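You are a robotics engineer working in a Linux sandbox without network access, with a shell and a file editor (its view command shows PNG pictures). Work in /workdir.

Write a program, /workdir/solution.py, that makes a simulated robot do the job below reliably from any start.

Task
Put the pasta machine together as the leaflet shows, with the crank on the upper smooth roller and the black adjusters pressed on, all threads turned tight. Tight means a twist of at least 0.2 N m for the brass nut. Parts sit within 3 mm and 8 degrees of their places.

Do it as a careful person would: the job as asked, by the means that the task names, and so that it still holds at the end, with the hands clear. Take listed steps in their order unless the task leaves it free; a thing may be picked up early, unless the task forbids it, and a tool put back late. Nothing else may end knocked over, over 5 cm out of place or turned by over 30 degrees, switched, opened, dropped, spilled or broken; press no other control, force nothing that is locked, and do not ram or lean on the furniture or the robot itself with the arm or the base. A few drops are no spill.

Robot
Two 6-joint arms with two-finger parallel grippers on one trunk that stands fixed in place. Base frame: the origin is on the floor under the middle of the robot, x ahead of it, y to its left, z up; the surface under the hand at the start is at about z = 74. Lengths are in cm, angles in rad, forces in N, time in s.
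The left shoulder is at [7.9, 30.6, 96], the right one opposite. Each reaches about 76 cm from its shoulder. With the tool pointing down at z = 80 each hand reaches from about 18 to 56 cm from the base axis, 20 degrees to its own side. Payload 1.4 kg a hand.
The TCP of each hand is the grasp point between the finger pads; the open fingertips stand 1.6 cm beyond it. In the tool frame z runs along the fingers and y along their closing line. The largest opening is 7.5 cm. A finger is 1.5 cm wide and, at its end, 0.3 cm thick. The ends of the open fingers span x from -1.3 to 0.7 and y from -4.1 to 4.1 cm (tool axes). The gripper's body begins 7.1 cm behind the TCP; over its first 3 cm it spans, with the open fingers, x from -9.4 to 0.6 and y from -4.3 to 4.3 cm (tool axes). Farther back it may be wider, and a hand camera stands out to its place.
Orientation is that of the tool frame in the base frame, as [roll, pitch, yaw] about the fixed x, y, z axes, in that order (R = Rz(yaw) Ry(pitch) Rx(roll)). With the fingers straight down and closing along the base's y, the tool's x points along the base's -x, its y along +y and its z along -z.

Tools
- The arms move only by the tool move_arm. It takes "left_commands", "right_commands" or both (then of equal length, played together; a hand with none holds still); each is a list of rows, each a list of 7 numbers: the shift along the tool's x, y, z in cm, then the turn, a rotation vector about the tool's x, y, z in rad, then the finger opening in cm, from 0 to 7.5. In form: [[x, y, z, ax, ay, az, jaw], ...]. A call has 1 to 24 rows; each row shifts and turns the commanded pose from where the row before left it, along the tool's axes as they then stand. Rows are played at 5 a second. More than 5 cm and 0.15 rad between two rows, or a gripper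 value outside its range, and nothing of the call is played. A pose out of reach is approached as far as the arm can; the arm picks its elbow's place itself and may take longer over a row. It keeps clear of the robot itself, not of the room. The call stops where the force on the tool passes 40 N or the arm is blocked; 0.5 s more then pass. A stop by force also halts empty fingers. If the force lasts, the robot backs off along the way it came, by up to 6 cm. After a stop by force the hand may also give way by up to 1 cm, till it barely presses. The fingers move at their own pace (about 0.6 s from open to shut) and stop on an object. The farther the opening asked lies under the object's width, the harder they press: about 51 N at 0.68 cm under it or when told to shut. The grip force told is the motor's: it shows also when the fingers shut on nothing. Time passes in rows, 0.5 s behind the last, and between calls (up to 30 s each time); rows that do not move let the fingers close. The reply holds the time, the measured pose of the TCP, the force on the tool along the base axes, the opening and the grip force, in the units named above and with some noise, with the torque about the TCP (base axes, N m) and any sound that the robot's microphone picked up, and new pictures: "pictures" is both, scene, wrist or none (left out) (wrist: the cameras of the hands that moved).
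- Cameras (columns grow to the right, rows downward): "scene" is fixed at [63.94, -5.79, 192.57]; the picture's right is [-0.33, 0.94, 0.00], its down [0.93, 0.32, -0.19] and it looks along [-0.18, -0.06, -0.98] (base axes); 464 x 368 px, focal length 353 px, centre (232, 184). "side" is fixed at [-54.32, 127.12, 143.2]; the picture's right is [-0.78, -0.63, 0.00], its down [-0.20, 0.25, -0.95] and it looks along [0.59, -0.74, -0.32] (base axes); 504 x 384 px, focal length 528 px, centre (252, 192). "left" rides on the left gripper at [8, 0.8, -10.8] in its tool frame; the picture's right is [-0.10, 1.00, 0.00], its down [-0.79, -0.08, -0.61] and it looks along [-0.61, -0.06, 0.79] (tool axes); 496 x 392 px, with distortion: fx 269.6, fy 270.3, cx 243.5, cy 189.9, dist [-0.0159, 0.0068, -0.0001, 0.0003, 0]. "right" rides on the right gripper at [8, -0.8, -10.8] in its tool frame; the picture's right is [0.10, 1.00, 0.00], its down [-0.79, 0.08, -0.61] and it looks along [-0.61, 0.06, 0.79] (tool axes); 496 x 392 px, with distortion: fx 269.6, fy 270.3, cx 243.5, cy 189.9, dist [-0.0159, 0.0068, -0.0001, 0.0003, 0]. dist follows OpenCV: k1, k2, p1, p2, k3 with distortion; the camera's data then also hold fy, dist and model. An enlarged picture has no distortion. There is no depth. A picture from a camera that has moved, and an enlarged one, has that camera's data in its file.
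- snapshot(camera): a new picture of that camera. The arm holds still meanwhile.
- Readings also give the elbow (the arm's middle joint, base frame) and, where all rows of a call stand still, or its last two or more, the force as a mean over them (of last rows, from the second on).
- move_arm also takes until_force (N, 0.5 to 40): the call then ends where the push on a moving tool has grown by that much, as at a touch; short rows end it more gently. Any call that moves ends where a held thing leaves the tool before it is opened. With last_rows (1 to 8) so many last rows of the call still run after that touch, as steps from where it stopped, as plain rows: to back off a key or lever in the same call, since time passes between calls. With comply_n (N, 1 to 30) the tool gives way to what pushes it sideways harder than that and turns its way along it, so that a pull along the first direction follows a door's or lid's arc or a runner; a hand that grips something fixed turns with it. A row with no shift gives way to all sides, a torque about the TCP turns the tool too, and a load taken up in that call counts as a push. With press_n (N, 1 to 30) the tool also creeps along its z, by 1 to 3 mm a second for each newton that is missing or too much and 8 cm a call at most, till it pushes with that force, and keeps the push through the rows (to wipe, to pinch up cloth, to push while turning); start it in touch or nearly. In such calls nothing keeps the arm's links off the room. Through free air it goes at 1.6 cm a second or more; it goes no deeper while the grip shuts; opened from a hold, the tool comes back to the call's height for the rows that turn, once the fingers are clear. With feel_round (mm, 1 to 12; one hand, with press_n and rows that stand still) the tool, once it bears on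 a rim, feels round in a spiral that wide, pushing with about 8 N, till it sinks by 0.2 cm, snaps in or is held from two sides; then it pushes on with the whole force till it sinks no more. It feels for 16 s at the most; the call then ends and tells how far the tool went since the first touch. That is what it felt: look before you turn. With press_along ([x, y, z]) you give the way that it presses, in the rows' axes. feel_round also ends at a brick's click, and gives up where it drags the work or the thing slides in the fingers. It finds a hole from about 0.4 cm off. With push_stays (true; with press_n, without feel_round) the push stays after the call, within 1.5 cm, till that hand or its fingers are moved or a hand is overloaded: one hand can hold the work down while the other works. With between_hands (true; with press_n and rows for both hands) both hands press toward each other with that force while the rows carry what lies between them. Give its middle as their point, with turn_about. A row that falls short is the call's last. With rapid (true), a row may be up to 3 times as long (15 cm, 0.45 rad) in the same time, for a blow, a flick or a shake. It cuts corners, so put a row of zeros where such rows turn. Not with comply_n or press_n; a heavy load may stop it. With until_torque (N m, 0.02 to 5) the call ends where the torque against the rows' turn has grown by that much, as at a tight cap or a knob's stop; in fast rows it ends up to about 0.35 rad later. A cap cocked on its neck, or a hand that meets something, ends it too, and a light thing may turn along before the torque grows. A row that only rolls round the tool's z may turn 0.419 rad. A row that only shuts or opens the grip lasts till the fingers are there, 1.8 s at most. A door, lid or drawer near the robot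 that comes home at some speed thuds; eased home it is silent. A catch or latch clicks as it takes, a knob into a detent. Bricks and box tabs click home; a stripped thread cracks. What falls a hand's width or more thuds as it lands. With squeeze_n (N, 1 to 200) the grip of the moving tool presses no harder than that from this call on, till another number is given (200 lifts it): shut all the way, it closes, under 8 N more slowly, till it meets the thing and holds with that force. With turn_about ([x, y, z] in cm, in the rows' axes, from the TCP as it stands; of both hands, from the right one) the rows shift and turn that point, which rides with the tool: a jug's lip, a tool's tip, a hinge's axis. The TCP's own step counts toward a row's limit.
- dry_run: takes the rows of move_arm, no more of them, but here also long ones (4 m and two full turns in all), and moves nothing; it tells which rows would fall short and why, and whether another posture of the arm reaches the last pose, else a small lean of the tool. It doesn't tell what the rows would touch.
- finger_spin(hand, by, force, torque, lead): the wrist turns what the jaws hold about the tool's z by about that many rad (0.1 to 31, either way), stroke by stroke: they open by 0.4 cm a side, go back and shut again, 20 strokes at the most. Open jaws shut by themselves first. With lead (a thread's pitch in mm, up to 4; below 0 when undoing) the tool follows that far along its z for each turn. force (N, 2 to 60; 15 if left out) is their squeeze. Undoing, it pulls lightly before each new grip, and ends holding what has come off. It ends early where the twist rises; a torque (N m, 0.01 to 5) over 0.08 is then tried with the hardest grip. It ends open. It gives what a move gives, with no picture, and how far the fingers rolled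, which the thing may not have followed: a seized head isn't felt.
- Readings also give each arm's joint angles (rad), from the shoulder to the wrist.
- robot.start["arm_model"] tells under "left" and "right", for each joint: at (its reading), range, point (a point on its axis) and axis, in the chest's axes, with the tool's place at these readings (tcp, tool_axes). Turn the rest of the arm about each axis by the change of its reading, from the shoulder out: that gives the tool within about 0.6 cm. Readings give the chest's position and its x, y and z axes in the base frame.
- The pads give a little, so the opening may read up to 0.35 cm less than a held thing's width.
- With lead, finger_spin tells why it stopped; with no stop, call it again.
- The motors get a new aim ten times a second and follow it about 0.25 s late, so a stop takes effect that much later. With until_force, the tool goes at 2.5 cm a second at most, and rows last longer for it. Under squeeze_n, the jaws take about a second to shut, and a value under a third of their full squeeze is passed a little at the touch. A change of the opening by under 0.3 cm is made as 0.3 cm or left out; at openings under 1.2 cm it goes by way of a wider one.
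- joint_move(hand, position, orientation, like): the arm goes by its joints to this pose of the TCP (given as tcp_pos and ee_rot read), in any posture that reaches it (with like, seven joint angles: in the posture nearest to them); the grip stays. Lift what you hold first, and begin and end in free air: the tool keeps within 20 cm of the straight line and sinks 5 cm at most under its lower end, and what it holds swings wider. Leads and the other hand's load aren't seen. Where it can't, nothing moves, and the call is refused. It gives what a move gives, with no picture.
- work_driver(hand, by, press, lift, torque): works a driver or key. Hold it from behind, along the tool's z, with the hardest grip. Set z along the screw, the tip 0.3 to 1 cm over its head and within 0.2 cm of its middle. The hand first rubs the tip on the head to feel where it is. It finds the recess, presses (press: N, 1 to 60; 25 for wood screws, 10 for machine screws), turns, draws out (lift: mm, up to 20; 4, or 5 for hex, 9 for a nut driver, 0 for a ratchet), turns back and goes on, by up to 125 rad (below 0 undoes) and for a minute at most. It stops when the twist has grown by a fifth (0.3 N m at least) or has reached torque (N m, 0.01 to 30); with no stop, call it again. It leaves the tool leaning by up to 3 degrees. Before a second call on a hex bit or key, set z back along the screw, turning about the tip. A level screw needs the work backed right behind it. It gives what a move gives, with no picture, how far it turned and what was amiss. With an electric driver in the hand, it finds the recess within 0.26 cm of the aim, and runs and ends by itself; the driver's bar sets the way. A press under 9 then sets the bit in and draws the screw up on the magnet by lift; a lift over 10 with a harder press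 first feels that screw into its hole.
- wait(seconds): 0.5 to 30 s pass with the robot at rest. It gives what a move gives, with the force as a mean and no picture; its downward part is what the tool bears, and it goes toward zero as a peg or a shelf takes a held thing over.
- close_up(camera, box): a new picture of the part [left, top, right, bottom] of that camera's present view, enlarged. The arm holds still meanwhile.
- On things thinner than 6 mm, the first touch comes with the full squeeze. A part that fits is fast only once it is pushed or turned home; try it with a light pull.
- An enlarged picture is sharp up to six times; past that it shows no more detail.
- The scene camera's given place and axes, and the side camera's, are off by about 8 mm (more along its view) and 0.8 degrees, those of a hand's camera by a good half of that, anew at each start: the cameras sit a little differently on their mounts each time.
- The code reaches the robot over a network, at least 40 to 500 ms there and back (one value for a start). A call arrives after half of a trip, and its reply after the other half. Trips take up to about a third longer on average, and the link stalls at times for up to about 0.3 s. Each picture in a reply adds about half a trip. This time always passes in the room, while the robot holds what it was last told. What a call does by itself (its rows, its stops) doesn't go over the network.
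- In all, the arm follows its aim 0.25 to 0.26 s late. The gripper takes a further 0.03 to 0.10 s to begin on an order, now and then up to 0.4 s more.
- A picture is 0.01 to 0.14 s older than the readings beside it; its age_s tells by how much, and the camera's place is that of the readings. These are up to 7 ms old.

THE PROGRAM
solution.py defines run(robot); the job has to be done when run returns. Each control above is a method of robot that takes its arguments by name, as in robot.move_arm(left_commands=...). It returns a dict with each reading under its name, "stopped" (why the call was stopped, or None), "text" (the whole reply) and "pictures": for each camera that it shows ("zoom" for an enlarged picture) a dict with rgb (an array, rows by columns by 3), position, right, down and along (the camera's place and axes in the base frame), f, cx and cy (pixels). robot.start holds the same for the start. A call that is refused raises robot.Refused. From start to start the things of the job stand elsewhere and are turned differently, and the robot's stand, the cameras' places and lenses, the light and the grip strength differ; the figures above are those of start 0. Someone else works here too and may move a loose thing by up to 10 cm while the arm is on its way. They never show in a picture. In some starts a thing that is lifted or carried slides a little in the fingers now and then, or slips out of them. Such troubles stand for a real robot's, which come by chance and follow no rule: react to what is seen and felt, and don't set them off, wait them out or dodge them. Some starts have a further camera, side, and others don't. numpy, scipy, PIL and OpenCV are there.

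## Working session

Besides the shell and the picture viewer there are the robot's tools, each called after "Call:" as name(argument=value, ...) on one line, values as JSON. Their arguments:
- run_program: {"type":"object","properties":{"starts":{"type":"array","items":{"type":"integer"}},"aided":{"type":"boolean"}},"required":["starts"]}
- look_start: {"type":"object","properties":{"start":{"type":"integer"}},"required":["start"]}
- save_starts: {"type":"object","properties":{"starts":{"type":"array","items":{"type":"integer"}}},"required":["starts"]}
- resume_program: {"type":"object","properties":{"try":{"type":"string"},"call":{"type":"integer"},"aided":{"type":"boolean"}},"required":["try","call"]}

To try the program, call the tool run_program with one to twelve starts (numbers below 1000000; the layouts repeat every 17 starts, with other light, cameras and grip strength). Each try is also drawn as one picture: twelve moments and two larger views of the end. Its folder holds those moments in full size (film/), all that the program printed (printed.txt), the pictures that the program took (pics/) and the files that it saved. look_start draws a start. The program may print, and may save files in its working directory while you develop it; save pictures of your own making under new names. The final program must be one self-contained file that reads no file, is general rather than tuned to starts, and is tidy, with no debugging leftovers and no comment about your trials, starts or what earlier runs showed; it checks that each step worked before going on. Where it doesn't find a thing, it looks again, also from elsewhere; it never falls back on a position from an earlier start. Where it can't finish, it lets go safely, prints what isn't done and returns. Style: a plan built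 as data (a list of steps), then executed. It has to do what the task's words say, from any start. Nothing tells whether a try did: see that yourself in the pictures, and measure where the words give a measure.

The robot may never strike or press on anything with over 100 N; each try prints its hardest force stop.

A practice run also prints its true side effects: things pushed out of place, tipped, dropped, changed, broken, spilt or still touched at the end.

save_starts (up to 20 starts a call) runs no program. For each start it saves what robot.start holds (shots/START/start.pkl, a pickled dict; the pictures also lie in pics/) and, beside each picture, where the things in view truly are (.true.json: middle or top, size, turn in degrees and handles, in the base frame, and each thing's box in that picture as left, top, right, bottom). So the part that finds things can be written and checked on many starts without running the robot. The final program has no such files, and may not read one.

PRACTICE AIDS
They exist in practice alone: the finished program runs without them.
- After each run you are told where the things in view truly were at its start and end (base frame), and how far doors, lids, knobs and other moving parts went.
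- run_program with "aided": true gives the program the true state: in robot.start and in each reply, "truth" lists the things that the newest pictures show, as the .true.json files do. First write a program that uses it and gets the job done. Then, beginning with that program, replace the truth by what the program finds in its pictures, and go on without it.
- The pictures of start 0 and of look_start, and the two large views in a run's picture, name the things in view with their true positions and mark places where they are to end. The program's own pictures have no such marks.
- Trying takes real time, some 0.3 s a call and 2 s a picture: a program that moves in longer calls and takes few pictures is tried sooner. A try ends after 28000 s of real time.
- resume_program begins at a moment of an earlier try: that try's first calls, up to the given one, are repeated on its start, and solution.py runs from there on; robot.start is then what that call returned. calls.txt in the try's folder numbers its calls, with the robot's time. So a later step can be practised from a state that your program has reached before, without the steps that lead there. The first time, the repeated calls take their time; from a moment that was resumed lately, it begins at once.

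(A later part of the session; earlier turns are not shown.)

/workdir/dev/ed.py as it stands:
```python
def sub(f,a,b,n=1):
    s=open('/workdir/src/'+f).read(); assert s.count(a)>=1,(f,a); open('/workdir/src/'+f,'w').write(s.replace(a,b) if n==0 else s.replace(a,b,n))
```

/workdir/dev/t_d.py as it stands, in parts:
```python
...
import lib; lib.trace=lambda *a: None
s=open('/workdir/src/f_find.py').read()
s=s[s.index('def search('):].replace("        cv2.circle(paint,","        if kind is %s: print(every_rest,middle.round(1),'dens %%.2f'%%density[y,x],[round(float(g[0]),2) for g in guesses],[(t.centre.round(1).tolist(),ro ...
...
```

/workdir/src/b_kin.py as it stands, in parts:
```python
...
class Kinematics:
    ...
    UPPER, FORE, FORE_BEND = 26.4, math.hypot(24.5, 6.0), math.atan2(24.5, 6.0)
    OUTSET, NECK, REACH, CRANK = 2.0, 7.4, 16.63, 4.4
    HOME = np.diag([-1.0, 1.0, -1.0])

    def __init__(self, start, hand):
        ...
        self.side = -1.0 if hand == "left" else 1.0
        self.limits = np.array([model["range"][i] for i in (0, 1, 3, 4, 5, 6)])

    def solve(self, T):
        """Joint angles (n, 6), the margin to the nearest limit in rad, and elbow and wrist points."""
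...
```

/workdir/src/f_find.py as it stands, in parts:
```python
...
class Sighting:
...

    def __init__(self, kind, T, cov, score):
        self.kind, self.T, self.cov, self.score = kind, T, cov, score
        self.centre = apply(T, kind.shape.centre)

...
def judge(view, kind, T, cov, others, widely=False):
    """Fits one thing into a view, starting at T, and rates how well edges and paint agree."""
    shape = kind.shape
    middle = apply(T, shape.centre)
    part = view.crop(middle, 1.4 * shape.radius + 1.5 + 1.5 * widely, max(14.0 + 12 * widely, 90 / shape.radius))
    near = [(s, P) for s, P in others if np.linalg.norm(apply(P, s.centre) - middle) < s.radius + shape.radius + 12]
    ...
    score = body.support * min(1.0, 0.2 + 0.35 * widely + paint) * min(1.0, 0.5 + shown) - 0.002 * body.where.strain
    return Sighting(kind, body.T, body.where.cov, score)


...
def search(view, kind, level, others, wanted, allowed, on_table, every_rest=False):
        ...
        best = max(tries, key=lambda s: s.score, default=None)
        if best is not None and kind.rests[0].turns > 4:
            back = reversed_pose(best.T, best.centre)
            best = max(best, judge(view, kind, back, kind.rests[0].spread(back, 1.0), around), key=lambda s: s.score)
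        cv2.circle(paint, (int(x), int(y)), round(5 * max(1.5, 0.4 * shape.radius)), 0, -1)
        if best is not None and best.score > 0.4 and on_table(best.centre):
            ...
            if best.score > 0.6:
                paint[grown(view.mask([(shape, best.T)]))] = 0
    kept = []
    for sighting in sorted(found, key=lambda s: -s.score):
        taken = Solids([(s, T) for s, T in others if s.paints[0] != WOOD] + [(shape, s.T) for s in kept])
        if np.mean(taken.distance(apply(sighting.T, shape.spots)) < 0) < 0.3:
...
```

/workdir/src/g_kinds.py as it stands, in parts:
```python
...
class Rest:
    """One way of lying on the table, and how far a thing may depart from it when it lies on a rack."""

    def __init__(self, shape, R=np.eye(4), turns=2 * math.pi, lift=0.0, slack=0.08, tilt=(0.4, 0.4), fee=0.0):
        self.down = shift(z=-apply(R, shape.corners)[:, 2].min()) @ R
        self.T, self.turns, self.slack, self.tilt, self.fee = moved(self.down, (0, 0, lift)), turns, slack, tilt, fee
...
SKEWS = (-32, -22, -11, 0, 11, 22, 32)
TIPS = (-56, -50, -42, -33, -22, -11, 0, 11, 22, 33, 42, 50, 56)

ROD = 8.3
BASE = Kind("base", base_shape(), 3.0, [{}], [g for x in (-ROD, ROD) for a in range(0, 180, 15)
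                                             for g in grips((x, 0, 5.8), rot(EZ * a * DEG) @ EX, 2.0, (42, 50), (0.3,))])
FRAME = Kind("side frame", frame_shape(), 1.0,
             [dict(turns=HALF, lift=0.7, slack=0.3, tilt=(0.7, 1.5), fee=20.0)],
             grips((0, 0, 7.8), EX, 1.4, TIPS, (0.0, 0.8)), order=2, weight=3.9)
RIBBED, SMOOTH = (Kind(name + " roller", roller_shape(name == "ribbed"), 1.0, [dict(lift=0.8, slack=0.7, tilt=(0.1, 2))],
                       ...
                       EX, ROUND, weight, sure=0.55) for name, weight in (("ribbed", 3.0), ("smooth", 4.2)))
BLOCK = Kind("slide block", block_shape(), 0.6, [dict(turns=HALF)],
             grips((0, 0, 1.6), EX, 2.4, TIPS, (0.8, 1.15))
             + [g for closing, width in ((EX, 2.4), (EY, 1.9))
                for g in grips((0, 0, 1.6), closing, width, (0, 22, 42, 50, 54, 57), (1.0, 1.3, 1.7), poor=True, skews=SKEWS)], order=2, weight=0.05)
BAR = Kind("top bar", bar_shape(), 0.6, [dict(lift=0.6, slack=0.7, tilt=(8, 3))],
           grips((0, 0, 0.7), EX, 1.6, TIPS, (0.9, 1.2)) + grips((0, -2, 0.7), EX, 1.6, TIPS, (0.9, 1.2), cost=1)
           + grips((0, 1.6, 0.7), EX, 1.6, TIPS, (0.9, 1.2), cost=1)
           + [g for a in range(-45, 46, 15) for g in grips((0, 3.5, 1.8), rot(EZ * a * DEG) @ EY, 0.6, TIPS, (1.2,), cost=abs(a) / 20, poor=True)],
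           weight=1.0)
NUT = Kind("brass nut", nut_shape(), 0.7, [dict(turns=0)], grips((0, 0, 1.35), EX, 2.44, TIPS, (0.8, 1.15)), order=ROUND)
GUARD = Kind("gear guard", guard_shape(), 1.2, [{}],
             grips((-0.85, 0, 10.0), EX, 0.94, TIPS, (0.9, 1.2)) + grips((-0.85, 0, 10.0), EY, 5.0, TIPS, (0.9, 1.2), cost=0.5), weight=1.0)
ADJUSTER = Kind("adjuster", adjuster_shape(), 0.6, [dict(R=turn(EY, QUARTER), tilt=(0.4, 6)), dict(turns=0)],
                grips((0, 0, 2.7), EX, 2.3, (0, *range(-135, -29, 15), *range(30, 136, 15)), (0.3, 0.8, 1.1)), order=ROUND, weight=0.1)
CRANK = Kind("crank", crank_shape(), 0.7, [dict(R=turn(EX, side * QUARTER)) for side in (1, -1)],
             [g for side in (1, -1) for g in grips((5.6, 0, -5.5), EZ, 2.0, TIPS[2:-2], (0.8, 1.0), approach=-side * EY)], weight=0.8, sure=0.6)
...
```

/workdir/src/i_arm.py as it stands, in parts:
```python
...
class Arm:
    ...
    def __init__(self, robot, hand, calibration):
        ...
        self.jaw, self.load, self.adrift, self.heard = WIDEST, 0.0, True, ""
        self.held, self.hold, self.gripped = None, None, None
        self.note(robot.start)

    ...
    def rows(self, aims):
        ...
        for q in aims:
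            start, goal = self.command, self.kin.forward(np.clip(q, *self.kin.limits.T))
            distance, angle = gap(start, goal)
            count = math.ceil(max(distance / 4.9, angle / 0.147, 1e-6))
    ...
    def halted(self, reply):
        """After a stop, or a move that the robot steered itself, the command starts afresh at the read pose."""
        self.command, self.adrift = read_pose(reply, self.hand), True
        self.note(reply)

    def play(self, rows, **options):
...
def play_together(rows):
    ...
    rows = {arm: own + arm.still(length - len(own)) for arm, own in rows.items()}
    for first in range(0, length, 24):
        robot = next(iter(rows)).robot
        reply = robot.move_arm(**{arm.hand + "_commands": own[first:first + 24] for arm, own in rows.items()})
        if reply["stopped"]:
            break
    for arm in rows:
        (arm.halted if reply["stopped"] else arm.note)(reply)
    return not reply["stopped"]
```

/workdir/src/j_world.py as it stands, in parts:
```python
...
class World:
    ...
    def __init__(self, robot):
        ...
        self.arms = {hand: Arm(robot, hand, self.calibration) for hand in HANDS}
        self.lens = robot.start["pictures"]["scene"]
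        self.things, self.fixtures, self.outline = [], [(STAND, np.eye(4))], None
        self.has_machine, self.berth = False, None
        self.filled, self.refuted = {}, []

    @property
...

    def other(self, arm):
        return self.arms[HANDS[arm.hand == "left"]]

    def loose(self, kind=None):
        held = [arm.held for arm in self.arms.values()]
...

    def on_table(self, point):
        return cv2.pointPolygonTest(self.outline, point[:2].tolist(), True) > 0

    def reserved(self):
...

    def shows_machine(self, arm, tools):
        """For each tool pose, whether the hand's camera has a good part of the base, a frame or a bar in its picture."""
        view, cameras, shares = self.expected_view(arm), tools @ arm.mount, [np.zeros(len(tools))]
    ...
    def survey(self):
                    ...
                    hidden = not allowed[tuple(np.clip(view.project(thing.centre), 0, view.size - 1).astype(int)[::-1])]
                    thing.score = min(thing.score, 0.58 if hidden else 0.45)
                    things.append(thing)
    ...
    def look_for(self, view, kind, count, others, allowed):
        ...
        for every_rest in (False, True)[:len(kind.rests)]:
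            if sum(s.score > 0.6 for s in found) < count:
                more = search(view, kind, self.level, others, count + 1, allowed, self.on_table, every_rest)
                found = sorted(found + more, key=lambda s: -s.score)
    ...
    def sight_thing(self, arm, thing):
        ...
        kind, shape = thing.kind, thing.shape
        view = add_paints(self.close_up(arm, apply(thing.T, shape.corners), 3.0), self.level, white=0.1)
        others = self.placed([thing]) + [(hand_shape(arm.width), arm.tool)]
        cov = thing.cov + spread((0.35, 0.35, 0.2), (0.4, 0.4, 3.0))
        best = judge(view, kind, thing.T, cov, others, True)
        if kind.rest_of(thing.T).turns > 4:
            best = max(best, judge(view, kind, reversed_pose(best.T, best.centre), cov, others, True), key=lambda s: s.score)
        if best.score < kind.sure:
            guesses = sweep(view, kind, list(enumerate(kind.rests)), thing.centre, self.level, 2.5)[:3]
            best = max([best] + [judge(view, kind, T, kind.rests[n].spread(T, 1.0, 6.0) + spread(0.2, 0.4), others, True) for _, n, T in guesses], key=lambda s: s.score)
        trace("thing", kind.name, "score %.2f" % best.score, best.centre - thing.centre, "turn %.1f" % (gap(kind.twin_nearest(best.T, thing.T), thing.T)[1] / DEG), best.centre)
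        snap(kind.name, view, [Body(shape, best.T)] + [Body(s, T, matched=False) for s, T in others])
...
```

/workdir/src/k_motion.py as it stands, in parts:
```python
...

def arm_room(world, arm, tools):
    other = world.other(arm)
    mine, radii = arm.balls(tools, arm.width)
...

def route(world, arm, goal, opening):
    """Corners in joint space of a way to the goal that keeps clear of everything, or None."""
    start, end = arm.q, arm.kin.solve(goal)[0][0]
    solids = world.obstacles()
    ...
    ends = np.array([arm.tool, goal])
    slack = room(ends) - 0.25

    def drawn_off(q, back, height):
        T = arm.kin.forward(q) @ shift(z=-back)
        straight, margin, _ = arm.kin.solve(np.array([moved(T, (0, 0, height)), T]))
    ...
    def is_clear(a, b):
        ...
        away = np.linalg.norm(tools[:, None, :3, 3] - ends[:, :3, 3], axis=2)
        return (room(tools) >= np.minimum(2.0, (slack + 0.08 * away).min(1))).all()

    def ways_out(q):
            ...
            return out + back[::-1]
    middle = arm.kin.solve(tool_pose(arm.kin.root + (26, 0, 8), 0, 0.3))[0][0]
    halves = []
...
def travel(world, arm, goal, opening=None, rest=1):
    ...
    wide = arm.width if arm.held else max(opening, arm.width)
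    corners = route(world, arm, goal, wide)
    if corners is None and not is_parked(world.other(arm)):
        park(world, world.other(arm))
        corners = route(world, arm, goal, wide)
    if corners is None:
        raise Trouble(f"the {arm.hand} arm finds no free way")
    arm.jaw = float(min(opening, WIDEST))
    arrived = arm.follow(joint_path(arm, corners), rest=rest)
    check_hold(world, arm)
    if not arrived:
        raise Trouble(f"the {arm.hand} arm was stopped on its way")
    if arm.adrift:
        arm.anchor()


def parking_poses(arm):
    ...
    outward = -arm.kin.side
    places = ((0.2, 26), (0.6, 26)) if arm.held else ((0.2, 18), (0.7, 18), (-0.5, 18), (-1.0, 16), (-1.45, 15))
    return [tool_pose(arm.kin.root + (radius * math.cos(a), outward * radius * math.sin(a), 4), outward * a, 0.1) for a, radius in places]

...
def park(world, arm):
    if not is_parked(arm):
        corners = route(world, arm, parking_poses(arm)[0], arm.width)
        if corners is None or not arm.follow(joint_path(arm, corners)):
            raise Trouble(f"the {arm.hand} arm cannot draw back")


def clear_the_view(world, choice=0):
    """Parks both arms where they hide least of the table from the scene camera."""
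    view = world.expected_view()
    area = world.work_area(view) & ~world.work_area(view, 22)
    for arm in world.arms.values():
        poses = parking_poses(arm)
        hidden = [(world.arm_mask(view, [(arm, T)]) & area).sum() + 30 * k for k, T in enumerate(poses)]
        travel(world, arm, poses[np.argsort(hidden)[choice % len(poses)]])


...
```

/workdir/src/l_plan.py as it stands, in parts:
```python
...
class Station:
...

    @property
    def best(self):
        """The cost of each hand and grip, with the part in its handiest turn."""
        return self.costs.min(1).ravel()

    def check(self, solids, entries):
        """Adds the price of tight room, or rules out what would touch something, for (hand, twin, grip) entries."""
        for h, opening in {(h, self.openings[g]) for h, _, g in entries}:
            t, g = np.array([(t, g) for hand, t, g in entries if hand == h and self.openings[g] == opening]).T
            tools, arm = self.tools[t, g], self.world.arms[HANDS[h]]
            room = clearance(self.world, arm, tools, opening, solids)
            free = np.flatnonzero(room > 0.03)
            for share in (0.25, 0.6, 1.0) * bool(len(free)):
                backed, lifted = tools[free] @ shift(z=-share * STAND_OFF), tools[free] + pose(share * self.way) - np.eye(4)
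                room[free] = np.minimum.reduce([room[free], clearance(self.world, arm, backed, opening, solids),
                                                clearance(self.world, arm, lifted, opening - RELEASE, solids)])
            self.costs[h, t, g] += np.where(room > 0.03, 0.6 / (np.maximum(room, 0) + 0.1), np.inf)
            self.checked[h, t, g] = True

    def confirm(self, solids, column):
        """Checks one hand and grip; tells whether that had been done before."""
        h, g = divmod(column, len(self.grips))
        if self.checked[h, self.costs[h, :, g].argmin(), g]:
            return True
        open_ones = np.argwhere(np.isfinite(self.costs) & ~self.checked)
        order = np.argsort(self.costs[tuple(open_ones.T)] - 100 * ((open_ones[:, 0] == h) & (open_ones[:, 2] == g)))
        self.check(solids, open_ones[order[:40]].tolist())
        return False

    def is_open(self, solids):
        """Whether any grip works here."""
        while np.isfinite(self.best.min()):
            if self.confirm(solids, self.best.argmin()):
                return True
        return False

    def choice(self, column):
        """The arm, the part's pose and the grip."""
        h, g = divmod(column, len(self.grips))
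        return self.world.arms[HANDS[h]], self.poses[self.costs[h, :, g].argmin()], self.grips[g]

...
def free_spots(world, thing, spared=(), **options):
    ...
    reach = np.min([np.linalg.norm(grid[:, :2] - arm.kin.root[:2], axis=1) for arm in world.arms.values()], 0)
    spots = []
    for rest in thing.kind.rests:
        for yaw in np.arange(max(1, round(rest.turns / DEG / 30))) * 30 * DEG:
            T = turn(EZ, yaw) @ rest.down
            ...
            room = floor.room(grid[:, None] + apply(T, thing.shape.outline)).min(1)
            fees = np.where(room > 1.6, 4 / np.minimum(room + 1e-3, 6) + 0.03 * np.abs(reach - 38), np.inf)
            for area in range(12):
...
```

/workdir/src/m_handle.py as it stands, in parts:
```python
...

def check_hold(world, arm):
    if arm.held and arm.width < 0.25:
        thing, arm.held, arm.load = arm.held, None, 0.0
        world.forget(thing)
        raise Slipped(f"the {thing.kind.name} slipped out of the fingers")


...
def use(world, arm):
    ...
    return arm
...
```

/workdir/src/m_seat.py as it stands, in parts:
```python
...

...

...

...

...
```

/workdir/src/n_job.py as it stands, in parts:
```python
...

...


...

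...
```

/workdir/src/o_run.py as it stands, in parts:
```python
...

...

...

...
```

```bash
cd /workdir/dev && cat > /tmp/e1.py <<'E'
from ed import sub
# --- arms
sub('i_arm.py','''        self.held, self.hold, self.gripped = None, None, None
''','''        self.held, self.hold, self.gripped, self.partner = None, None, None, None
''')
sub('i_arm.py','''            start, goal = self.command, self.kin.forward(np.clip(q, *self.kin.limits.T))
''','''            start, goal = self.command, self.kin.forward(np.clip(q, self.kin.least, self.kin.limits[:, 1]))
''')
sub('b_kin.py','''        self.limits = np.array([model["range"][i] for i in (0, 1, 3, 4, 5, 6)])
''','''        self.limits = np.array([model["range"][i] for i in (0, 1, 3, 4, 5, 6)])
        self.least = np.where(np.arange(6) == 2, self.STRAIGHTEST, self.limits[:, 0])
''')
sub('b_kin.py','''    OUTSET, NECK, REACH, CRANK = 2.0, 7.4, 16.63, 4.4
''','''    OUTSET, NECK, REACH, CRANK, STRAIGHTEST = 2.0, 7.4, 16.63, 4.4, 0.4
''')
sub('i_arm.py','''        """After a stop, or a move that the robot steered itself, the command starts afresh at the read pose."""
        self.command, self.adrift = read_pose(reply, self.hand), True
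        self.note(reply)
''','''        """After a stop the commands of both arms start afresh at about the read poses."""
        for arm in (self, self.partner):
            arm.command, arm.adrift = read_pose(reply, arm.hand), True
            arm.note(reply)
''')
sub('i_arm.py','''                return False
        self.note(reply)
        return True

    def anchor(self):
        """Sets the commanded pose to a known one; needs free air."""
        T = self.command
''','''                return False
            self.adrift |= "out of reach" in reply["text"]
        self.note(reply)
        return True

    def anchor(self):
        """Sets the commanded pose to a known one; needs free air."""
        T = self.command if gap(self.command, self.kin.forward(self.read))[0] < 3 else self.kin.forward(self.read)
        self.command = T
''')
sub('i_arm.py','''    for first in range(0, length, 24):
        robot = next(iter(rows)).robot
        reply = robot.move_arm(**{arm.hand + "_commands": own[first:first + 24] for arm, own in rows.items()})
        if reply["stopped"]:
            break
    for arm in rows:
        (arm.halted if reply["stopped"] else arm.note)(reply)
    return not reply["stopped"]
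''','''    leader = next(iter(rows))
    for first in range(0, length, 24):
        reply = leader.robot.move_arm(**{arm.hand + "_commands": own[first:first + 24] for arm, own in rows.items()})
        if reply["stopped"]:
            return leader.halted(reply)
    for arm in rows:
        arm.note(reply)
''')
# --- world
sub('j_world.py','''        self.lens = robot.start["pictures"]["scene"]
''','''        self.arms["left"].partner, self.arms["right"].partner = self.arms["right"], self.arms["left"]
        self.lens = robot.start["pictures"]["scene"]
''')
sub('j_world.py','''        self.filled, self.refuted = {}, []
''','''        self.filled, self.refuted, self.fallen = {}, [], set()
''')
sub('j_world.py','''    def other(self, arm):
        return self.arms[HANDS[arm.hand == "left"]]

''','')
sub('j_world.py','''    def on_table(self, point):
        return cv2.pointPolygonTest(self.outline, point[:2].tolist(), True) > 0
''','''    def inland(self, points):
        """How far points lie inside the table's outline."""
        return np.array([cv2.pointPolygonTest(self.outline, p[:2].tolist(), True) for p in np.reshape(points, (-1, 3))])

    def on_table(self, point):
        return self.inland(point)[0] > -2

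    def unfound(self):
        """The kinds of parts of which too few have been seen for sure."""
        is_sure = lambda t: t.score > 0.6 or t not in self.loose()
        return [kind for kind, count in KIT.items() if kind.grips and sum(t.kind is kind and is_sure(t) for t in self.things) < count]
''')
sub('j_world.py','''0.58 if hidden else 0.45''','''0.61 if hidden else 0.45''')
sub('j_world.py','''            if sum(s.score > 0.6 for s in found) < count:
''','''            if sum(s.score > 0.6 for s in found) < count or kind in self.fallen:
''')
sub('j_world.py','''        best = judge(view, kind, thing.T, cov, others, True)
        if kind.rest_of(thing.T).turns > 4:
            best = max(best, judge(view, kind, reversed_pose(best.T, best.centre), cov, others, True), key=lambda s: s.score)
        if best.score < kind.sure:
            guesses = sweep(view, kind, list(enumerate(kind.rests)), thing.centre, self.level, 2.5)[:3]
            best = max([best] + [judge(view, kind, T, kind.rests[n].spread(T, 1.0, 6.0) + spread(0.2, 0.4), others, True) for _, n, T in guesses], key=lambda s: s.score)
''','''        sunk = lambda s: max(0.0, self.level - 0.3 - apply(s.T, shape.corners)[:, 2].min())
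        rating = lambda s: s.score * (0.6 + 0.4 * s.paint) - 0.2 * sunk(s)
        best, rivals = judge(view, kind, thing.T, cov, others, True), []
        if kind.rest_of(thing.T).turns > 4:
            rivals.append(judge(view, kind, reversed_pose(best.T, best.centre), cov, others, True))
        if best.score < kind.sure or kind in self.fallen:
            for rest in enumerate(kind.rests):
                rivals += [judge(view, kind, T, rest[1].spread(T, 1.0, 6.0) + spread(0.2, 0.4), others, True)
                           for _, _, T in sweep(view, kind, [rest], thing.centre, self.level, 2.5)[:2 + (len(kind.rests) == 1)]]
        trace("rivals", [(round(rating(s), 2), round(s.paint, 2), round(sunk(s), 2), kind.rests.index(kind.rest_of(s.T))) for s in [best] + rivals])
        rival = max(rivals, key=rating, default=best)
        best = rival if rating(rival) > rating(best) + (0.02 if kind in self.fallen else 0.1) else best
        if sunk(best):
            ray = best.centre - view.T[:3, 3]
            best = judge(view, kind, moved(best.T, ray / ray[2] * (sunk(best) + 0.3)), spread((0.4, 0.4, 0.08), (0.4, 0.4, 3.0)), others, True)
''')
sub('j_world.py','''    def shows_machine(self, arm, tools):
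''','''    def sees_machine(self, arm, tool, held, T, opening):
        """Whether the hand's camera would make out the machine past the fingers and a held shape at T."""
        view = self.expected_view(arm)
        view.T = tool @ arm.mount
        blockers = Solids(self.built() + [(held, T), (hand_shape(opening), tool)])
        return sum(len(view.visible(shape, P, blockers, 250)) for shape, P in self.built() if shape in LANDMARKS) > 150

    def shows_machine(self, arm, tools):
''')
# --- finding
sub('f_find.py','''    def __init__(self, kind, T, cov, score):
        self.kind, self.T, self.cov, self.score = kind, T, cov, score
''','''    def __init__(self, kind, T, cov, score, paint=1.0):
        self.kind, self.T, self.cov, self.score, self.paint = kind, T, cov, score, paint
''')
sub('f_find.py','''    return Sighting(kind, body.T, body.where.cov, score)
''','''    return Sighting(kind, body.T, body.where.cov, score, paint)
''')
sub('f_find.py','''    shape = kind.shape
    shrink = max(1.0, view.scale(view.on_level(view.size / 2, level)) / 5)
''','''    shape, view = kind.shape, copy.copy(view)
    view.paints = view.paints.copy()
    shrink = max(1.0, view.scale(view.on_level(view.size / 2, level)) / 5)
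''')
sub('f_find.py','''                paint[grown(view.mask([(shape, best.T)]))] = 0
''','''                paint[grown(view.mask([(shape, best.T)]))] = 0
            if best.score > 0.68:
                erase(view, [(shape, best.T)])
''')
sub('f_find.py','''        if best is not None and kind.rests[0].turns > 4:
            back = reversed_pose(best.T, best.centre)
            best = max(best, judge(view, kind, back, kind.rests[0].spread(back, 1.0), around), key=lambda s: s.score)
''','''        if best is not None and kind.rest_of(best.T).turns > 4:
            back = reversed_pose(best.T, best.centre)
            best = max(best, judge(view, kind, back, kind.rest_of(back).spread(back, 1.0), around), key=lambda s: s.score)
''')
# --- motion
import re
for f in ('k_motion.py','m_handle.py'):
    p='/workdir/src/'+f; s=open(p).read(); s=s.replace('world.other(arm)','arm.partner'); open(p,'w').write(s)
sub('k_motion.py','''def arm_room(world, arm, tools):
''','''def arm_room(arm, tools):
''')
p='/workdir/src/k_motion.py'; s=open(p).read(); s=s.replace('arm_room(world, arm,','arm_room(arm,'); open(p,'w').write(s)
sub('k_motion.py','''def route(world, arm, goal, opening):
    """Corners in joint space of a way to the goal that keeps clear of everything, or None."""
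''','''def route(world, arm, goal, opening, inland=None):
    """Corners in joint space of a way to the goal that keeps clear of everything, or None.

    With inland, a held part stays that far inside the table's edge, or as far as it is at the ends of the way."""
''')
sub('k_motion.py','''    slack = room(ends) - 0.25
''','''    slack = room(ends) - 0.25
    depth = lambda tools: world.inland((tools @ arm.grasp @ pose(arm.held.shape.centre))[:, :3, 3]).min()
    inland = inland and min(inland, depth(ends) - 1.5)
''')
sub('k_motion.py','''        return (room(tools) >= np.minimum(2.0, (slack + 0.08 * away).min(1))).all()
''','''        return (inland is None or depth(tools) > inland) and (room(tools) >= np.minimum(2.0, (slack + 0.08 * away).min(1))).all()
''')
sub('k_motion.py','''tool_pose(arm.kin.root + (26, 0, 8), 0, 0.3)''','''tool_pose(arm.kin.root + ((36, 0, 6) if inland else (26, 0, 8)), 0, 0.3)''')
sub('k_motion.py','''    corners = route(world, arm, goal, wide)
    if corners is None and not is_parked(arm.partner):
        park(world, arm.partner)
        corners = route(world, arm, goal, wide)
    if corners is None:
        raise Trouble(f"the {arm.hand} arm finds no free way")
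    arm.jaw = float(min(opening, WIDEST))
    arrived = arm.follow(joint_path(arm, corners), rest=rest)
    check_hold(world, arm)
    if not arrived:
        raise Trouble(f"the {arm.hand} arm was stopped on its way")
    if arm.adrift:
        arm.anchor()
''','''    steady(world, arm)
    find_way = lambda: arm.held and route(world, arm, goal, wide, 9.0) or route(world, arm, goal, wide)
    corners = find_way()
    if corners is None and not is_parked(arm.partner):
        park(world, arm.partner)
        corners = find_way()
    arm.jaw = float(min(opening, WIDEST))
    go_along(world, arm, corners, rest)


def go_along(world, arm, corners, rest=1):
    if corners is None:
        raise Trouble(f"the {arm.hand} arm finds no free way")
    arrived = arm.follow(joint_path(arm, corners), rest=rest)
    check_hold(world, arm)
    if not arrived:
        raise Trouble(f"the {arm.hand} arm was stopped on its way")
    steady(world, arm)


def steady(world, arm):
    """Gives an arm whose commanded pose is in doubt a known one, if it has room for that."""
    carried = apply(arm.grasp, arm.held.shape.outline) if arm.held else None
    if arm.adrift and clearance(world, arm, arm.tool, arm.width, world.obstacles(), carried)[0] > 1.2:
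        arm.anchor()
        check_hold(world, arm)
''')
sub('k_motion.py','''    places = ((0.2, 26), (0.6, 26)) if arm.held else ((0.2, 18), (0.7, 18), (-0.5, 18), (-1.0, 16), (-1.45, 15))
''','''    places = ((0.2, 18), (0.7, 18), (-0.5, 18), (-1.0, 16), (-1.45, 15))
''')
sub('k_motion.py','''        corners = route(world, arm, parking_poses(arm)[0], arm.width)
        if corners is None or not arm.follow(joint_path(arm, corners)):
            raise Trouble(f"the {arm.hand} arm cannot draw back")
''','''        steady(world, arm)
        go_along(world, arm, route(world, arm, parking_poses(arm)[0], arm.width))
''')
sub('k_motion.py','''def clear_the_view(world, choice=0):
    """Parks both arms where they hide least of the table from the scene camera."""
    view = world.expected_view()
    area = world.work_area(view) & ~world.work_area(view, 22)
    for arm in world.arms.values():
        poses = parking_poses(arm)
        hidden = [(world.arm_mask(view, [(arm, T)]) & area).sum() + 30 * k for k, T in enumerate(poses)]
        travel(world, arm, poses[np.argsort(hidden)[choice % len(poses)]])
''','''def clear_the_view(world, unseen):
    """Parks both arms where they hide least from the scene camera, above all of what is unseen; gives what they hide."""
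    view = world.expected_view()
    weight = (world.work_area(view) & ~world.work_area(view, 22)) * (1 + 20 * unseen)
    for arm in world.arms.values():
        poses = parking_poses(arm)
        hidden = [(world.arm_mask(view, [(arm, T)]) * weight).sum() + 30 * k for k, T in enumerate(poses)]
        travel(world, arm, poses[np.argmin(hidden)])
    return world.arm_mask(view, [(arm, arm.tool) for arm in world.arms.values()])
''')
sub('n_job.py','''def look_over_table(world, choice=0):
    clear_the_view(world, choice)
    world.survey()
''','''def look_over_table(world):
    """Surveys the table, and again with the arms parked otherwise while parts are missing."""
    unseen = clear_the_view(world, False)
    world.survey()
    for _ in range(2):
        if world.unfound() and unseen.any():
            unseen &= clear_the_view(world, unseen)
            world.survey()
''')
sub('n_job.py','''                + 0.6 * max(0, rod_reach(world, T) - 41) + 0.05''','''                + 0.6 * max(0, rod_reach(world, T) - 41) + 0.4 * max(0, 14 - world.inland(T[:3, 3])[0]) + 0.05''')
# --- plan
sub('l_plan.py','''    spots = []
    for rest in thing.kind.rests:
''','''    brink = 0.12 * np.maximum(0, 9 + 0.6 * thing.shape.radius - world.inland(grid)) ** 2
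    spots = []
    for rest in [rest for rest in thing.kind.rests if rest.fee is not None]:
''')
sub('l_plan.py','''+ 0.03 * np.abs(reach - 38), np.inf)''','''+ 0.03 * np.abs(reach - 38) + brink, np.inf)''')
sub('l_plan.py','''        if self.checked[h, self.costs[h, :, g].argmin(), g]:
            return True
''','''        t = self.costs[h, :, g].argmin()
        if self.checked[h, t, g]:
            above = lambda T: moved(T, self.way)
            if self.final and not self.world.sees_machine(self.world.arms[HANDS[h]], above(self.tools[t, g]), self.thing.shape,
                                                          above(self.poses[t]), self.grips[g].width):
                self.costs[h, t, g] = np.inf
            return bool(np.isfinite(self.costs[h, t, g]))
''')
sub('l_plan.py','''"""Checks one hand and grip; tells whether that had been done before."""''','''"""Checks one hand and grip; tells whether its cost stands."""''')
# --- run
sub('o_run.py','''MOST_SETBACKS = 5
''','''def recover(world, setbacks):
    """Gets ready for another try: at first with a held part still in hand, later from a fresh look at the table."""
    get_clear(world)
    holders = [arm for arm in world.arms.values() if arm.held]
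    if not holders or setbacks > 1:
        for arm in holders:
            put_away(world, arm)
        look_over_table(world)


MOST_SETBACKS = 8
''')
sub('o_run.py','''                get_clear(world)
                look_over_table(world, max(0, setbacks[step] - 1))
''','''                recover(world, setbacks[step])
''')
sub('o_run.py','''        if arm.held and arm.width < 0.25:
            world.forget(arm.held)
            arm.held, arm.load = None, 0.0
''','''        if arm.held and arm.width < 0.25:
            lose(world, arm)
''')
sub('m_handle.py','''def check_hold(world, arm):
    if arm.held and arm.width < 0.25:
        thing, arm.held, arm.load = arm.held, None, 0.0
        world.forget(thing)
        raise Slipped(f"the {thing.kind.name} slipped out of the fingers")
''','''def lose(world, arm):
    """Notes that the held thing has fallen; gives its name."""
    thing, arm.held, arm.load = arm.held, None, 0.0
    trace("LOST", thing.kind.name, apply(arm.tool @ arm.grasp, thing.shape.centre))
    world.forget(thing)
    world.fallen.add(thing.kind)
    return thing.kind.name


def check_hold(world, arm):
    if arm.held and arm.width < 0.25:
        raise Slipped(f"the {lose(world, arm)} slipped out of the fingers")
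''')
E
python3 /tmp/e1.py; grep -n "world.other\|self.other" ../src/*.py ../dev/*.py | head
```

```text
../src/k_motion.py:25:    other = world.other(arm)
../src/k_motion.py:99:    if corners is None and not is_parked(world.other(arm)):
../src/k_motion.py:100:        park(world, world.other(arm))
../src/k_motion.py:178:    park(world, world.other(arm))
../src/m_handle.py:104:    park(world, world.other(arm))Traceback (most recent call last):
  File "/tmp/e1.py", line 1, in <module>
    from ed import sub
ModuleNotFoundError: No module named 'ed'
```

```bash
cd /workdir/dev && cp -r ../src /tmp/src_ctx7 && python3 - < /tmp/e1.py; grep -n "world.other\|self.other" ../src/*.py ../dev/*.py | head; cat ed.py; cat t_plan.py | head -60
```

```text
def sub(f,a,b,n=1):
    s=open('/workdir/src/'+f).read(); assert s.count(a)>=1,(f,a); open('/workdir/src/'+f,'w').write(s.replace(a,b) if n==0 else s.replace(a,b,n))
from lib import *
import lib; lib.trace=lambda *a: None
cv2.setNumThreads(1)
class Fake:
    def __init__(s): s.start=start(0)
found=pickle.load(open('data/found.pkl','rb'))
def true_world(L):
    w=World(Fake()); K={k.name:k for k in KIT}; w.outline=np.array([(24,-58),(24,60),(85,60),(85,-58)],np.float32)
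    for a in w.arms.values(): a.read=a.kin.solve(parking_poses(a)[0])[0][0]
    add=lambda k,T: w.things.append(Thing(Sighting(k,T,spread(.1,1),1)))
    for t in truth(L):
        n=t['name']
        if 'base' in n: w.calibration.machine=true_pose(t); w.has_machine=True
        elif 'crank' in n: add(CRANK,pz(*t['centre'],t['yaw'])@shift(-4,-2.75,0)@turn(EX,QUARTER))
        elif 'nut' not in n:
            T=true_pose(t)
            if 'bar' in n: T=pz(*t['centre'],t['yaw'])@shift(z=-1.1)
            add(K[n],T)
    for n,T,_ in found[L+17]:
        if 'rack' in n or n in('adjuster','brass nut'): add(K[n],moved(T,(0,0,74-apply(T,K[n].shape.corners)[:,2].min())))
    return w
def sim(L):
    w=true_world(L); t0=time.time(); out=['%d'%L]; hand={}
    def pick_(world,arm,thing,T,grip):
        hand['t']=thing; out.append('%s%s%.0f%s'%(thing.kind.name.split()[-1][:2],arm.hand[0].upper(),math.degrees(math.acos(-(T@grip.T)[2,2])),'p'*grip.poor)); return True
    def put_(world,arm,T): hand['t'].T=T; out[-1]+='~'
    lib.pick=pick_; lib.put_down=put_; lib.use=lambda w,a:a; lib.look_over_table=lambda w:None
    def slide(w): w.calibration.machine=w.berth; out.append('berth%s'%w.berth[:2,3].round().tolist()); w.berth=None
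    lib.slide_base=slide
    try:
        bring_base_near(w); gather(w); out.append('|')
        for s in SEATS:
            try: arm,T=fetch(w,s); hand['t'].seat=inv(w.machine)@T; out[-1]=out[-1][2:] if not out[-2].endswith('~') else out[-1]
            except Trouble as e:
                out.append('FAIL(%s %s)'%(e,[t.centre[:2].round().astype(int).tolist() for t in w.loose(s.kind)]))
                if w.loose(s.kind): w.loose(s.kind)[0].seat=s.T
    except Trouble as e: out.append('FAIL(%s)'%e)
    print(' '.join(out),'%.0fs'%(time.time()-t0),flush=True)
if __name__=='__main__':
    for L in sys.argv[1:]: sim(int(L))
```

```bash
cd /workdir/dev && python3 - <<'E'
from ed import sub
# --- seating
sub('m_seat.py','''    gates are the heights over the seat at which the part can catch, rest is the height to which it sinks by itself,
    shy is an offset''','''    gates are the heights over the seat at which the part can catch (at the first also by ledge lower), rest is the
    height to which it sinks by itself, shy is an offset''')
sub('m_seat.py','''that keeps it off its neighbours till the last gate, push lists the forces that send it home,
    and rolls are''','''that keeps it off its neighbours till the last gate,
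    push lists the forces that send it home, and rolls are''')
sub('m_seat.py','''out=EZ, rest=0.0, shy''','''out=EZ, ledge=0.0, rest=0.0, shy''')
sub('m_seat.py','''self.name, self.kind, self.T, self.gates, self.out = name, kind, T, gates, out
''','''self.name, self.kind, self.T, self.gates, self.out, self.ledge = name, kind, T, gates, out, ledge
''')
s=open('../src/m_seat.py').read()
a=s.index('    def is_past(self, gate):'); b=s.index('    def insert(self):')
s=s[:a]+'''    @property
    def is_beside(self):
        return self.seat.kind.shape.radius < 3 and np.linalg.norm(self.aside) > 0.8

    def foot(self, gate):
        """The lowest height at which the part can catch on a gate."""
        return gate - self.seat.ledge * (gate == self.seat.gates[0])

    def is_past(self, gate):
        floor = max(g for g in (*self.seat.gates, self.seat.rest) if g < gate)
        return self.height < self.foot(gate) - min(0.55 * (gate - floor), 0.7) and not self.is_beside

    @property
    def sight(self):
        """The camera's line of sight to the part, in the machine's axes."""
        return unit(self.T[:3, 3] + self.place - apply(inv(self.world.machine), self.arm.camera[:3, 3]))

    def probe(self, count):
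        """A place on a spiral round the believed one, drawn out along the camera's line of sight."""
        sight, spot = self.across @ self.sight, PROBES[count] * (0.075 if self.seat.kind.shape.radius > 3 else 0.06)
        return (spot + 0.6 * sight * (spot @ sight)) @ self.across

    def feel_gate(self, gate):
        """Sets the part down off the middle of a gate, so that its height is known well enough to tell a shallow drop."""
        wanted = 0.65 * unit(np.cross(self.seat.out, self.sight))
        for _ in range(3):
            self.move(gate + 0.9, wanted - self.bias, free=True, rest=2)
            self.move([gate + 0.3, gate - 1.0], wanted - self.bias, step=0.45)
            self.bias += 0.65 * (self.aside - wanted)
            if np.linalg.norm(self.aside - wanted) < 0.3:
                self.look_in_touch(gate)
                break
        self.move(gate + 1.0, self.aside)
        self.move(gate + 1.0, -self.bias, free=True)

    def tap(self, gate, count):
        """Sets the part down lightly on a gate, each time at another place round the believed one."""
        first = gate == self.seat.gates[0]
        on_rod = not first and self.seat.kind in (FRAME, BAR)
        twist = PROBES[count][0] / 90 if on_rod else PROBES[-count][1] / 300 * (count > 4 and self.seat.ledge > 0)
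        if count and first:
            self.bias = np.clip(self.bias + 0.65 * (self.aside - self.target), -1.0, 1.0)
        self.target = self.probe(count)
        aside, depth = self.target - self.bias * first, 1.4 + 0.12 * min(count, 12) * on_rod
        if self.is_beside:
            self.move(self.seat.gates[0] + 1.0, self.aside)
        if count:
            self.move(max(gate + (1.0 if first else 0.75), self.height + 0.5), aside, twist, free=first)
        self.sink_to(gate + 0.7, self.seat.shy)
        self.move([gate + 0.3, self.foot(gate) - depth][int(self.height < gate + 0.3):], aside, twist, 0.45)

    def sink_to(self, height, aside):
        """Lowers the part along its guides; where it sticks, it is eased back and pushed from another side."""
        stalls = 0
        while self.height > height + 0.6:
            before = self.height
            if stalls == 6:
                raise Trouble(f"{self.seat.name} jams")
            if stalls:
                self.move([before + 0.5, before - 2.5][stalls == 1:], self.aside / 2 + 2 * self.probe(stalls + 1), step=0.5)
            else:
                self.move(max(height, before - 3.5), aside, step=0.9)
            stalls = stalls + 1 if self.height > before - 0.25 else 0

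'''+s[b:]
open('../src/m_seat.py','w').write(s)
sub('m_seat.py','''        view = self.picture()
        ray = unit(self.place + self.T[:3, 3] - apply(inv(self.world.machine), view.T[:3, 3]))
''','''        view, ray = self.picture(), self.sight
''')
sub('m_seat.py','''        taps = dict.fromkeys(self.seat.gates, 0)
''','''        taps = dict.fromkeys(self.seat.gates, 0)
        if self.seat.gates[0] - self.seat.rest < 0.8:
            self.feel_gate(self.seat.gates[0])
''')
sub('m_seat.py','''                self.look_in_touch(gate if abs(self.height - gate) < 0.45 else self.height)
''','''                nearest = min((gate, self.foot(gate)), key=lambda height: abs(height - self.height))
                self.look_in_touch(nearest if abs(nearest - self.height) < 0.45 else self.height)
''')
sub('m_seat.py','''shift(0, y, z), (11.8 - z,))''','''shift(0, y, z), (11.95 - z,), ledge=0.55)''')
# --- rests and grips after a fall
sub('g_kinds.py','''    """One way of lying on the table, and how far a thing may depart from it when it lies on a rack."""
''','''    """One way of lying on the table, and how far a thing may depart from it when it lies on a rack.

    fee is the price of putting a thing down like this, or None where that is never done."""
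''')
sub('g_kinds.py','''TIPS = (-56, -50, -42, -33, -22, -11, 0, 11, 22, 33, 42, 50, 56)
''','''TIPS = (-56, -50, -42, -33, -22, -11, 0, 11, 22, 33, 42, 50, 56)
RIGHTING = [sign * a for a in (38, 45, 52, 70, 90, 110, 128, 135, 142, 160, 180) for sign in (1, -1)]
UPSIDE_DOWN = turn(EY, HALF)
''')
sub('g_kinds.py','''tilt=(0.7, 1.5), fee=20.0)],
             grips((0, 0, 7.8), EX, 1.4, TIPS, (0.0, 0.8)), order=2''','''tilt=(0.7, 1.5), fee=20.0), dict(R=turn(EY, QUARTER), tilt=(3, 3), slack=0.3, fee=None)],
             grips((0, 0, 7.8), EX, 1.4, TIPS, (0.0, 0.8)) + grips((0, 0, 6.5), EY, 5.7, RIGHTING[:10], (1.1, 1.45), poor=True), order=2''')
sub('g_kinds.py','''block_shape(), 0.6, [dict(turns=HALF)],
''','''block_shape(), 0.6,
             [dict(turns=HALF), dict(R=turn(EX, QUARTER), tilt=(6, 0.4), fee=8.0), dict(R=turn(EY, QUARTER), tilt=(0.4, 6), fee=None),
              dict(R=UPSIDE_DOWN, turns=HALF, fee=None)],
''')
sub('g_kinds.py','''(1.0, 1.3, 1.7), poor=True, skews=SKEWS)], order=2, weight=0.05)''','''(1.0, 1.3, 1.7), poor=True, skews=SKEWS)
                + grips((0, 0, 1.25), closing, width, RIGHTING, (1.0, 1.45), poor=True)], order=2, weight=0.05)''')
sub('g_kinds.py','''0.6, [dict(lift=0.6, slack=0.7, tilt=(8, 3))],
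''','''0.6,
           [dict(lift=0.6, slack=0.7, tilt=(8, 3)), dict(R=turn(EY, QUARTER), fee=None), dict(R=turn(EY, -QUARTER), fee=None),
            dict(R=UPSIDE_DOWN @ turn(EX, 5.7 * DEG), tilt=(1, 3), fee=None), dict(R=turn(EX, QUARTER), fee=30.0)],
''')
sub('g_kinds.py','''cost=abs(a) / 20, poor=True)],
           weight=1.0)''','''cost=abs(a) / 20, poor=True)]
           + grips((0, 3.5, 1.7), EY, 0.6, RIGHTING[:6], (1.4,), poor=True) + grips((0, 2, 0.6), EX, 1.6, RIGHTING, (1.0, 1.4), poor=True),
           weight=1.0)''')
sub('g_kinds.py','''[dict(turns=0)], grips((0, 0, 1.35), EX, 2.44, TIPS, (0.8, 1.15)), order=ROUND)''','''[dict(turns=0), dict(R=turn(EY, QUARTER), fee=8.0), dict(R=UPSIDE_DOWN, turns=0, fee=None)],
           grips((0, 0, 1.35), EX, 2.44, TIPS, (0.8, 1.15)) + grips((0, 0, 1.2), EX, 2.44, RIGHTING, (1.0, 1.45), poor=True), order=ROUND)''')
sub('g_kinds.py','''guard_shape(), 1.2, [{}],
''','''guard_shape(), 1.2, [{}] + [dict(R=turn(axis, side * QUARTER), fee=None) for axis in (EY, EX) for side in (1, -1)],
''')
sub('g_kinds.py','''TIPS, (0.9, 1.2), cost=0.5), weight=1.0)''','''TIPS, (0.9, 1.2), cost=0.5)
             + grips((-0.85, 0, 9.9), EY, 5.0, RIGHTING[:10], (1.45,), poor=True), weight=1.0)''')
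sub('g_kinds.py','''tilt=(0.4, 6)), dict(turns=0)],
''','''tilt=(0.4, 6)), dict(turns=0), dict(R=UPSIDE_DOWN, turns=0, fee=None)],
''')
sub('g_kinds.py','''(0.3, 0.8, 1.1)), order=ROUND, weight=0.1)''','''(0.3, 0.8, 1.1))
                + grips((0, 0, 2.5), EX, 2.3, RIGHTING[12:], (1.0, 1.4), poor=True), order=ROUND, weight=0.1)''')
sub('l_plan.py','''    for rest in [rest for rest in thing.kind.rests if rest.fee is not None]:
''','''    usual = thing.kind.rest_of(thing.T) is thing.kind.rests[0] or thing not in world.loose()
    for rest in [rest for k, rest in enumerate(thing.kind.rests) if rest.fee is not None and not (usual and k and rest.fee)]:
''')
# --- ground
sub('j_world.py','''    def unfound(self):
''','''    def ground(self, kind, point):
        """The height on which a part stands at a point: the table's, or that of the base plate or a rack if it has fallen there."""
        column = [(*point[:2], self.level + rise) for rise in np.arange(0.05, 1.3, 0.1)]
        under = Solids(self.built()[:1] + [(t.shape, t.T) for t in self.loose() if not t.kind.grips])
        return self.level + 0.1 * (under.distance(np.array(column)) < 0).sum() * (kind in self.fallen and kind.shape.radius < 3)

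    def unfound(self):
''')
sub('j_world.py','''        view = add_paints(self.close_up(arm, apply(thing.T, shape.corners), 3.0), self.level, white=0.1)
''','''        level = self.ground(kind, thing.centre)
        thing.T = moved(thing.T, EZ * max(0.0, level - apply(thing.T, shape.corners)[:, 2].min()) * (level > self.level))
        view = add_paints(self.close_up(arm, apply(thing.T, shape.corners), 3.0), self.level, white=0.1)
''')
sub('j_world.py','''max(0.0, self.level - 0.3 - apply(s.T''','''max(0.0, level - 0.3 - apply(s.T''')
sub('j_world.py','''sweep(view, kind, [rest], thing.centre, self.level, 2.5)''','''sweep(view, kind, [rest], thing.centre, level, 2.5)''')
E
grep -n "def locate\|def scatter" -A22 ../src/e_view.py | head -40; cat build.py; cat lib.py | head -30
```

```text
271:def scatter(view, shape, T, cov, centre, others, count=6):
272-    """Unlike poses, drawn from a prior and bred by how well the edges agree with the picture; the best first."""
273-    edges = view.visible(shape, T, Solids([(shape, T)]), 100, -80)
274-    if len(edges) < 10:
275-        return []
276-    points = apply(T, edges[:, :3])
277-    bins = view.bins(view.normals(points, edges[:, 3:] @ T[:3, :3].T)[1])
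278-    nearer = [(s, P) for s, P in others if np.linalg.norm(apply(P, s.centre) - view.T[:3, 3]) < np.linalg.norm(centre - view.T[:3, 3]) - s.radius / 3]
279-    unseen = np.pad(view.mask(nearer)[1:-1, 1:-1], 1, constant_values=True)
280-    random, root = np.random.default_rng(0), np.linalg.cholesky(cov)
281-    draws = np.vstack([np.zeros(6), 1.2 * random.standard_normal((2500, 6))])
282-    for blur, stir in ((6, 0.3), (4, 0.15), (3, 0.08), (2, 0)):
283-        steps = draws @ root.T
284-        turned = (points - centre) @ Rotation.from_rotvec(steps[:, 3:]).as_matrix().transpose(0, 2, 1)
285-        pixels = view.project(turned + (centre + steps[:, :3])[:, None])
286-        x, y = np.moveaxis(np.clip(np.round(pixels), 0, view.size - 1).astype(int), 2, 0)
287-        score = np.where(unseen[y, x], 0.35, view.response(blur)[bins, y, x]).mean(1) - 0.003 * (draws ** 2).sum(1)
288-        order, kept = np.argsort(-score)[:300], []
289-        while len(order) and len(kept) < (24 if stir else count):
290-            kept.append(order[0])
291-            order = order[np.linalg.norm(pixels[order, ::4] - pixels[order[0], ::4], axis=2).max(1) > 2.5 * blur]
292-        draws = np.repeat(draws[kept], 50, 0) + stir * random.standard_normal((50 * len(kept), 6)) * random.random((50 * len(kept), 1)) * 1.5
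293-    return [nudge(T, steps[k], centre) for k in kept]
#!/usr/bin/env python3
"""build.py [extra files...]: concatenates src/*.py (+extras) into solution.py"""
import sys,glob
fs=sorted(glob.glob('/workdir/src/*.py'))+sys.argv[1:]
open('/workdir/solution.py','w').write('\n\n\n'.join(open(f).read().strip('\n') for f in fs)+'\n')
import glob,pickle,json,sys,os
for _f in sorted(glob.glob('/workdir/src/*.py')):
    exec(compile(open(_f).read(),_f,'exec'),globals())
np.set_printoptions(precision=3,suppress=True,linewidth=170)
from mont import mont
from PIL import Image
def start(s): return pickle.load(open(f'/workdir/shots/{s}/start.pkl','rb'))
def truth(s):
    T={}
    for f in glob.glob(f'/workdir/shots/{s%17}/pics/*.true.json'):
        for t in json.load(open(f))['things']: T[(t['name'],tuple(t['centre']))]=t
    return [T[k] for k in sorted(T)]
def loadpic(f):
    d=json.load(open(f[:-4]+'.json')); d['rgb']=np.array(Image.open(f).convert('RGB')); return d
def overlay(v,bodies,scale=2,crop=None,gain=1.0):
    im=cv2.resize(np.clip(v.rgb*float(gain),0,255).astype(np.uint8),None,fx=scale,fy=scale,interpolation=cv2.INTER_CUBIC)
    bl=Solids((b.shape,b.T) for b in bodies)
    for b in bodies:
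        if not b.matched: continue
        e=v.visible(b.shape,b.T,bl,most=3000)
        for p in (v.project(apply(b.T,e[:,:3]))+.5)*scale-.5:
            cv2.circle(im,(int(p[0]*8),int(p[1]*8)),8,(0,255,255),-1,cv2.LINE_AA,3)
    return im
def rectify(v,T,xr,yr,ppc=40,gain=1.0,grid=1):
    """plane z=0 of T; x to the right, y up"""
    xs=np.arange(xr[0],xr[1],1/ppc); ys=np.arange(yr[1],yr[0],-1/ppc)
    P=np.stack([*np.meshgrid(xs,ys),np.zeros((len(ys),len(xs)))],-1)
    im=cv2.remap(np.clip(v.rgb*float(gain),0,255).astype(np.uint8),v.project(apply(T,P)).astype(np.float32),None,cv2.INTER_CUBIC)
    o=im.copy()
    for x in np.arange(math.ceil(xr[0]),xr[1],grid):
```

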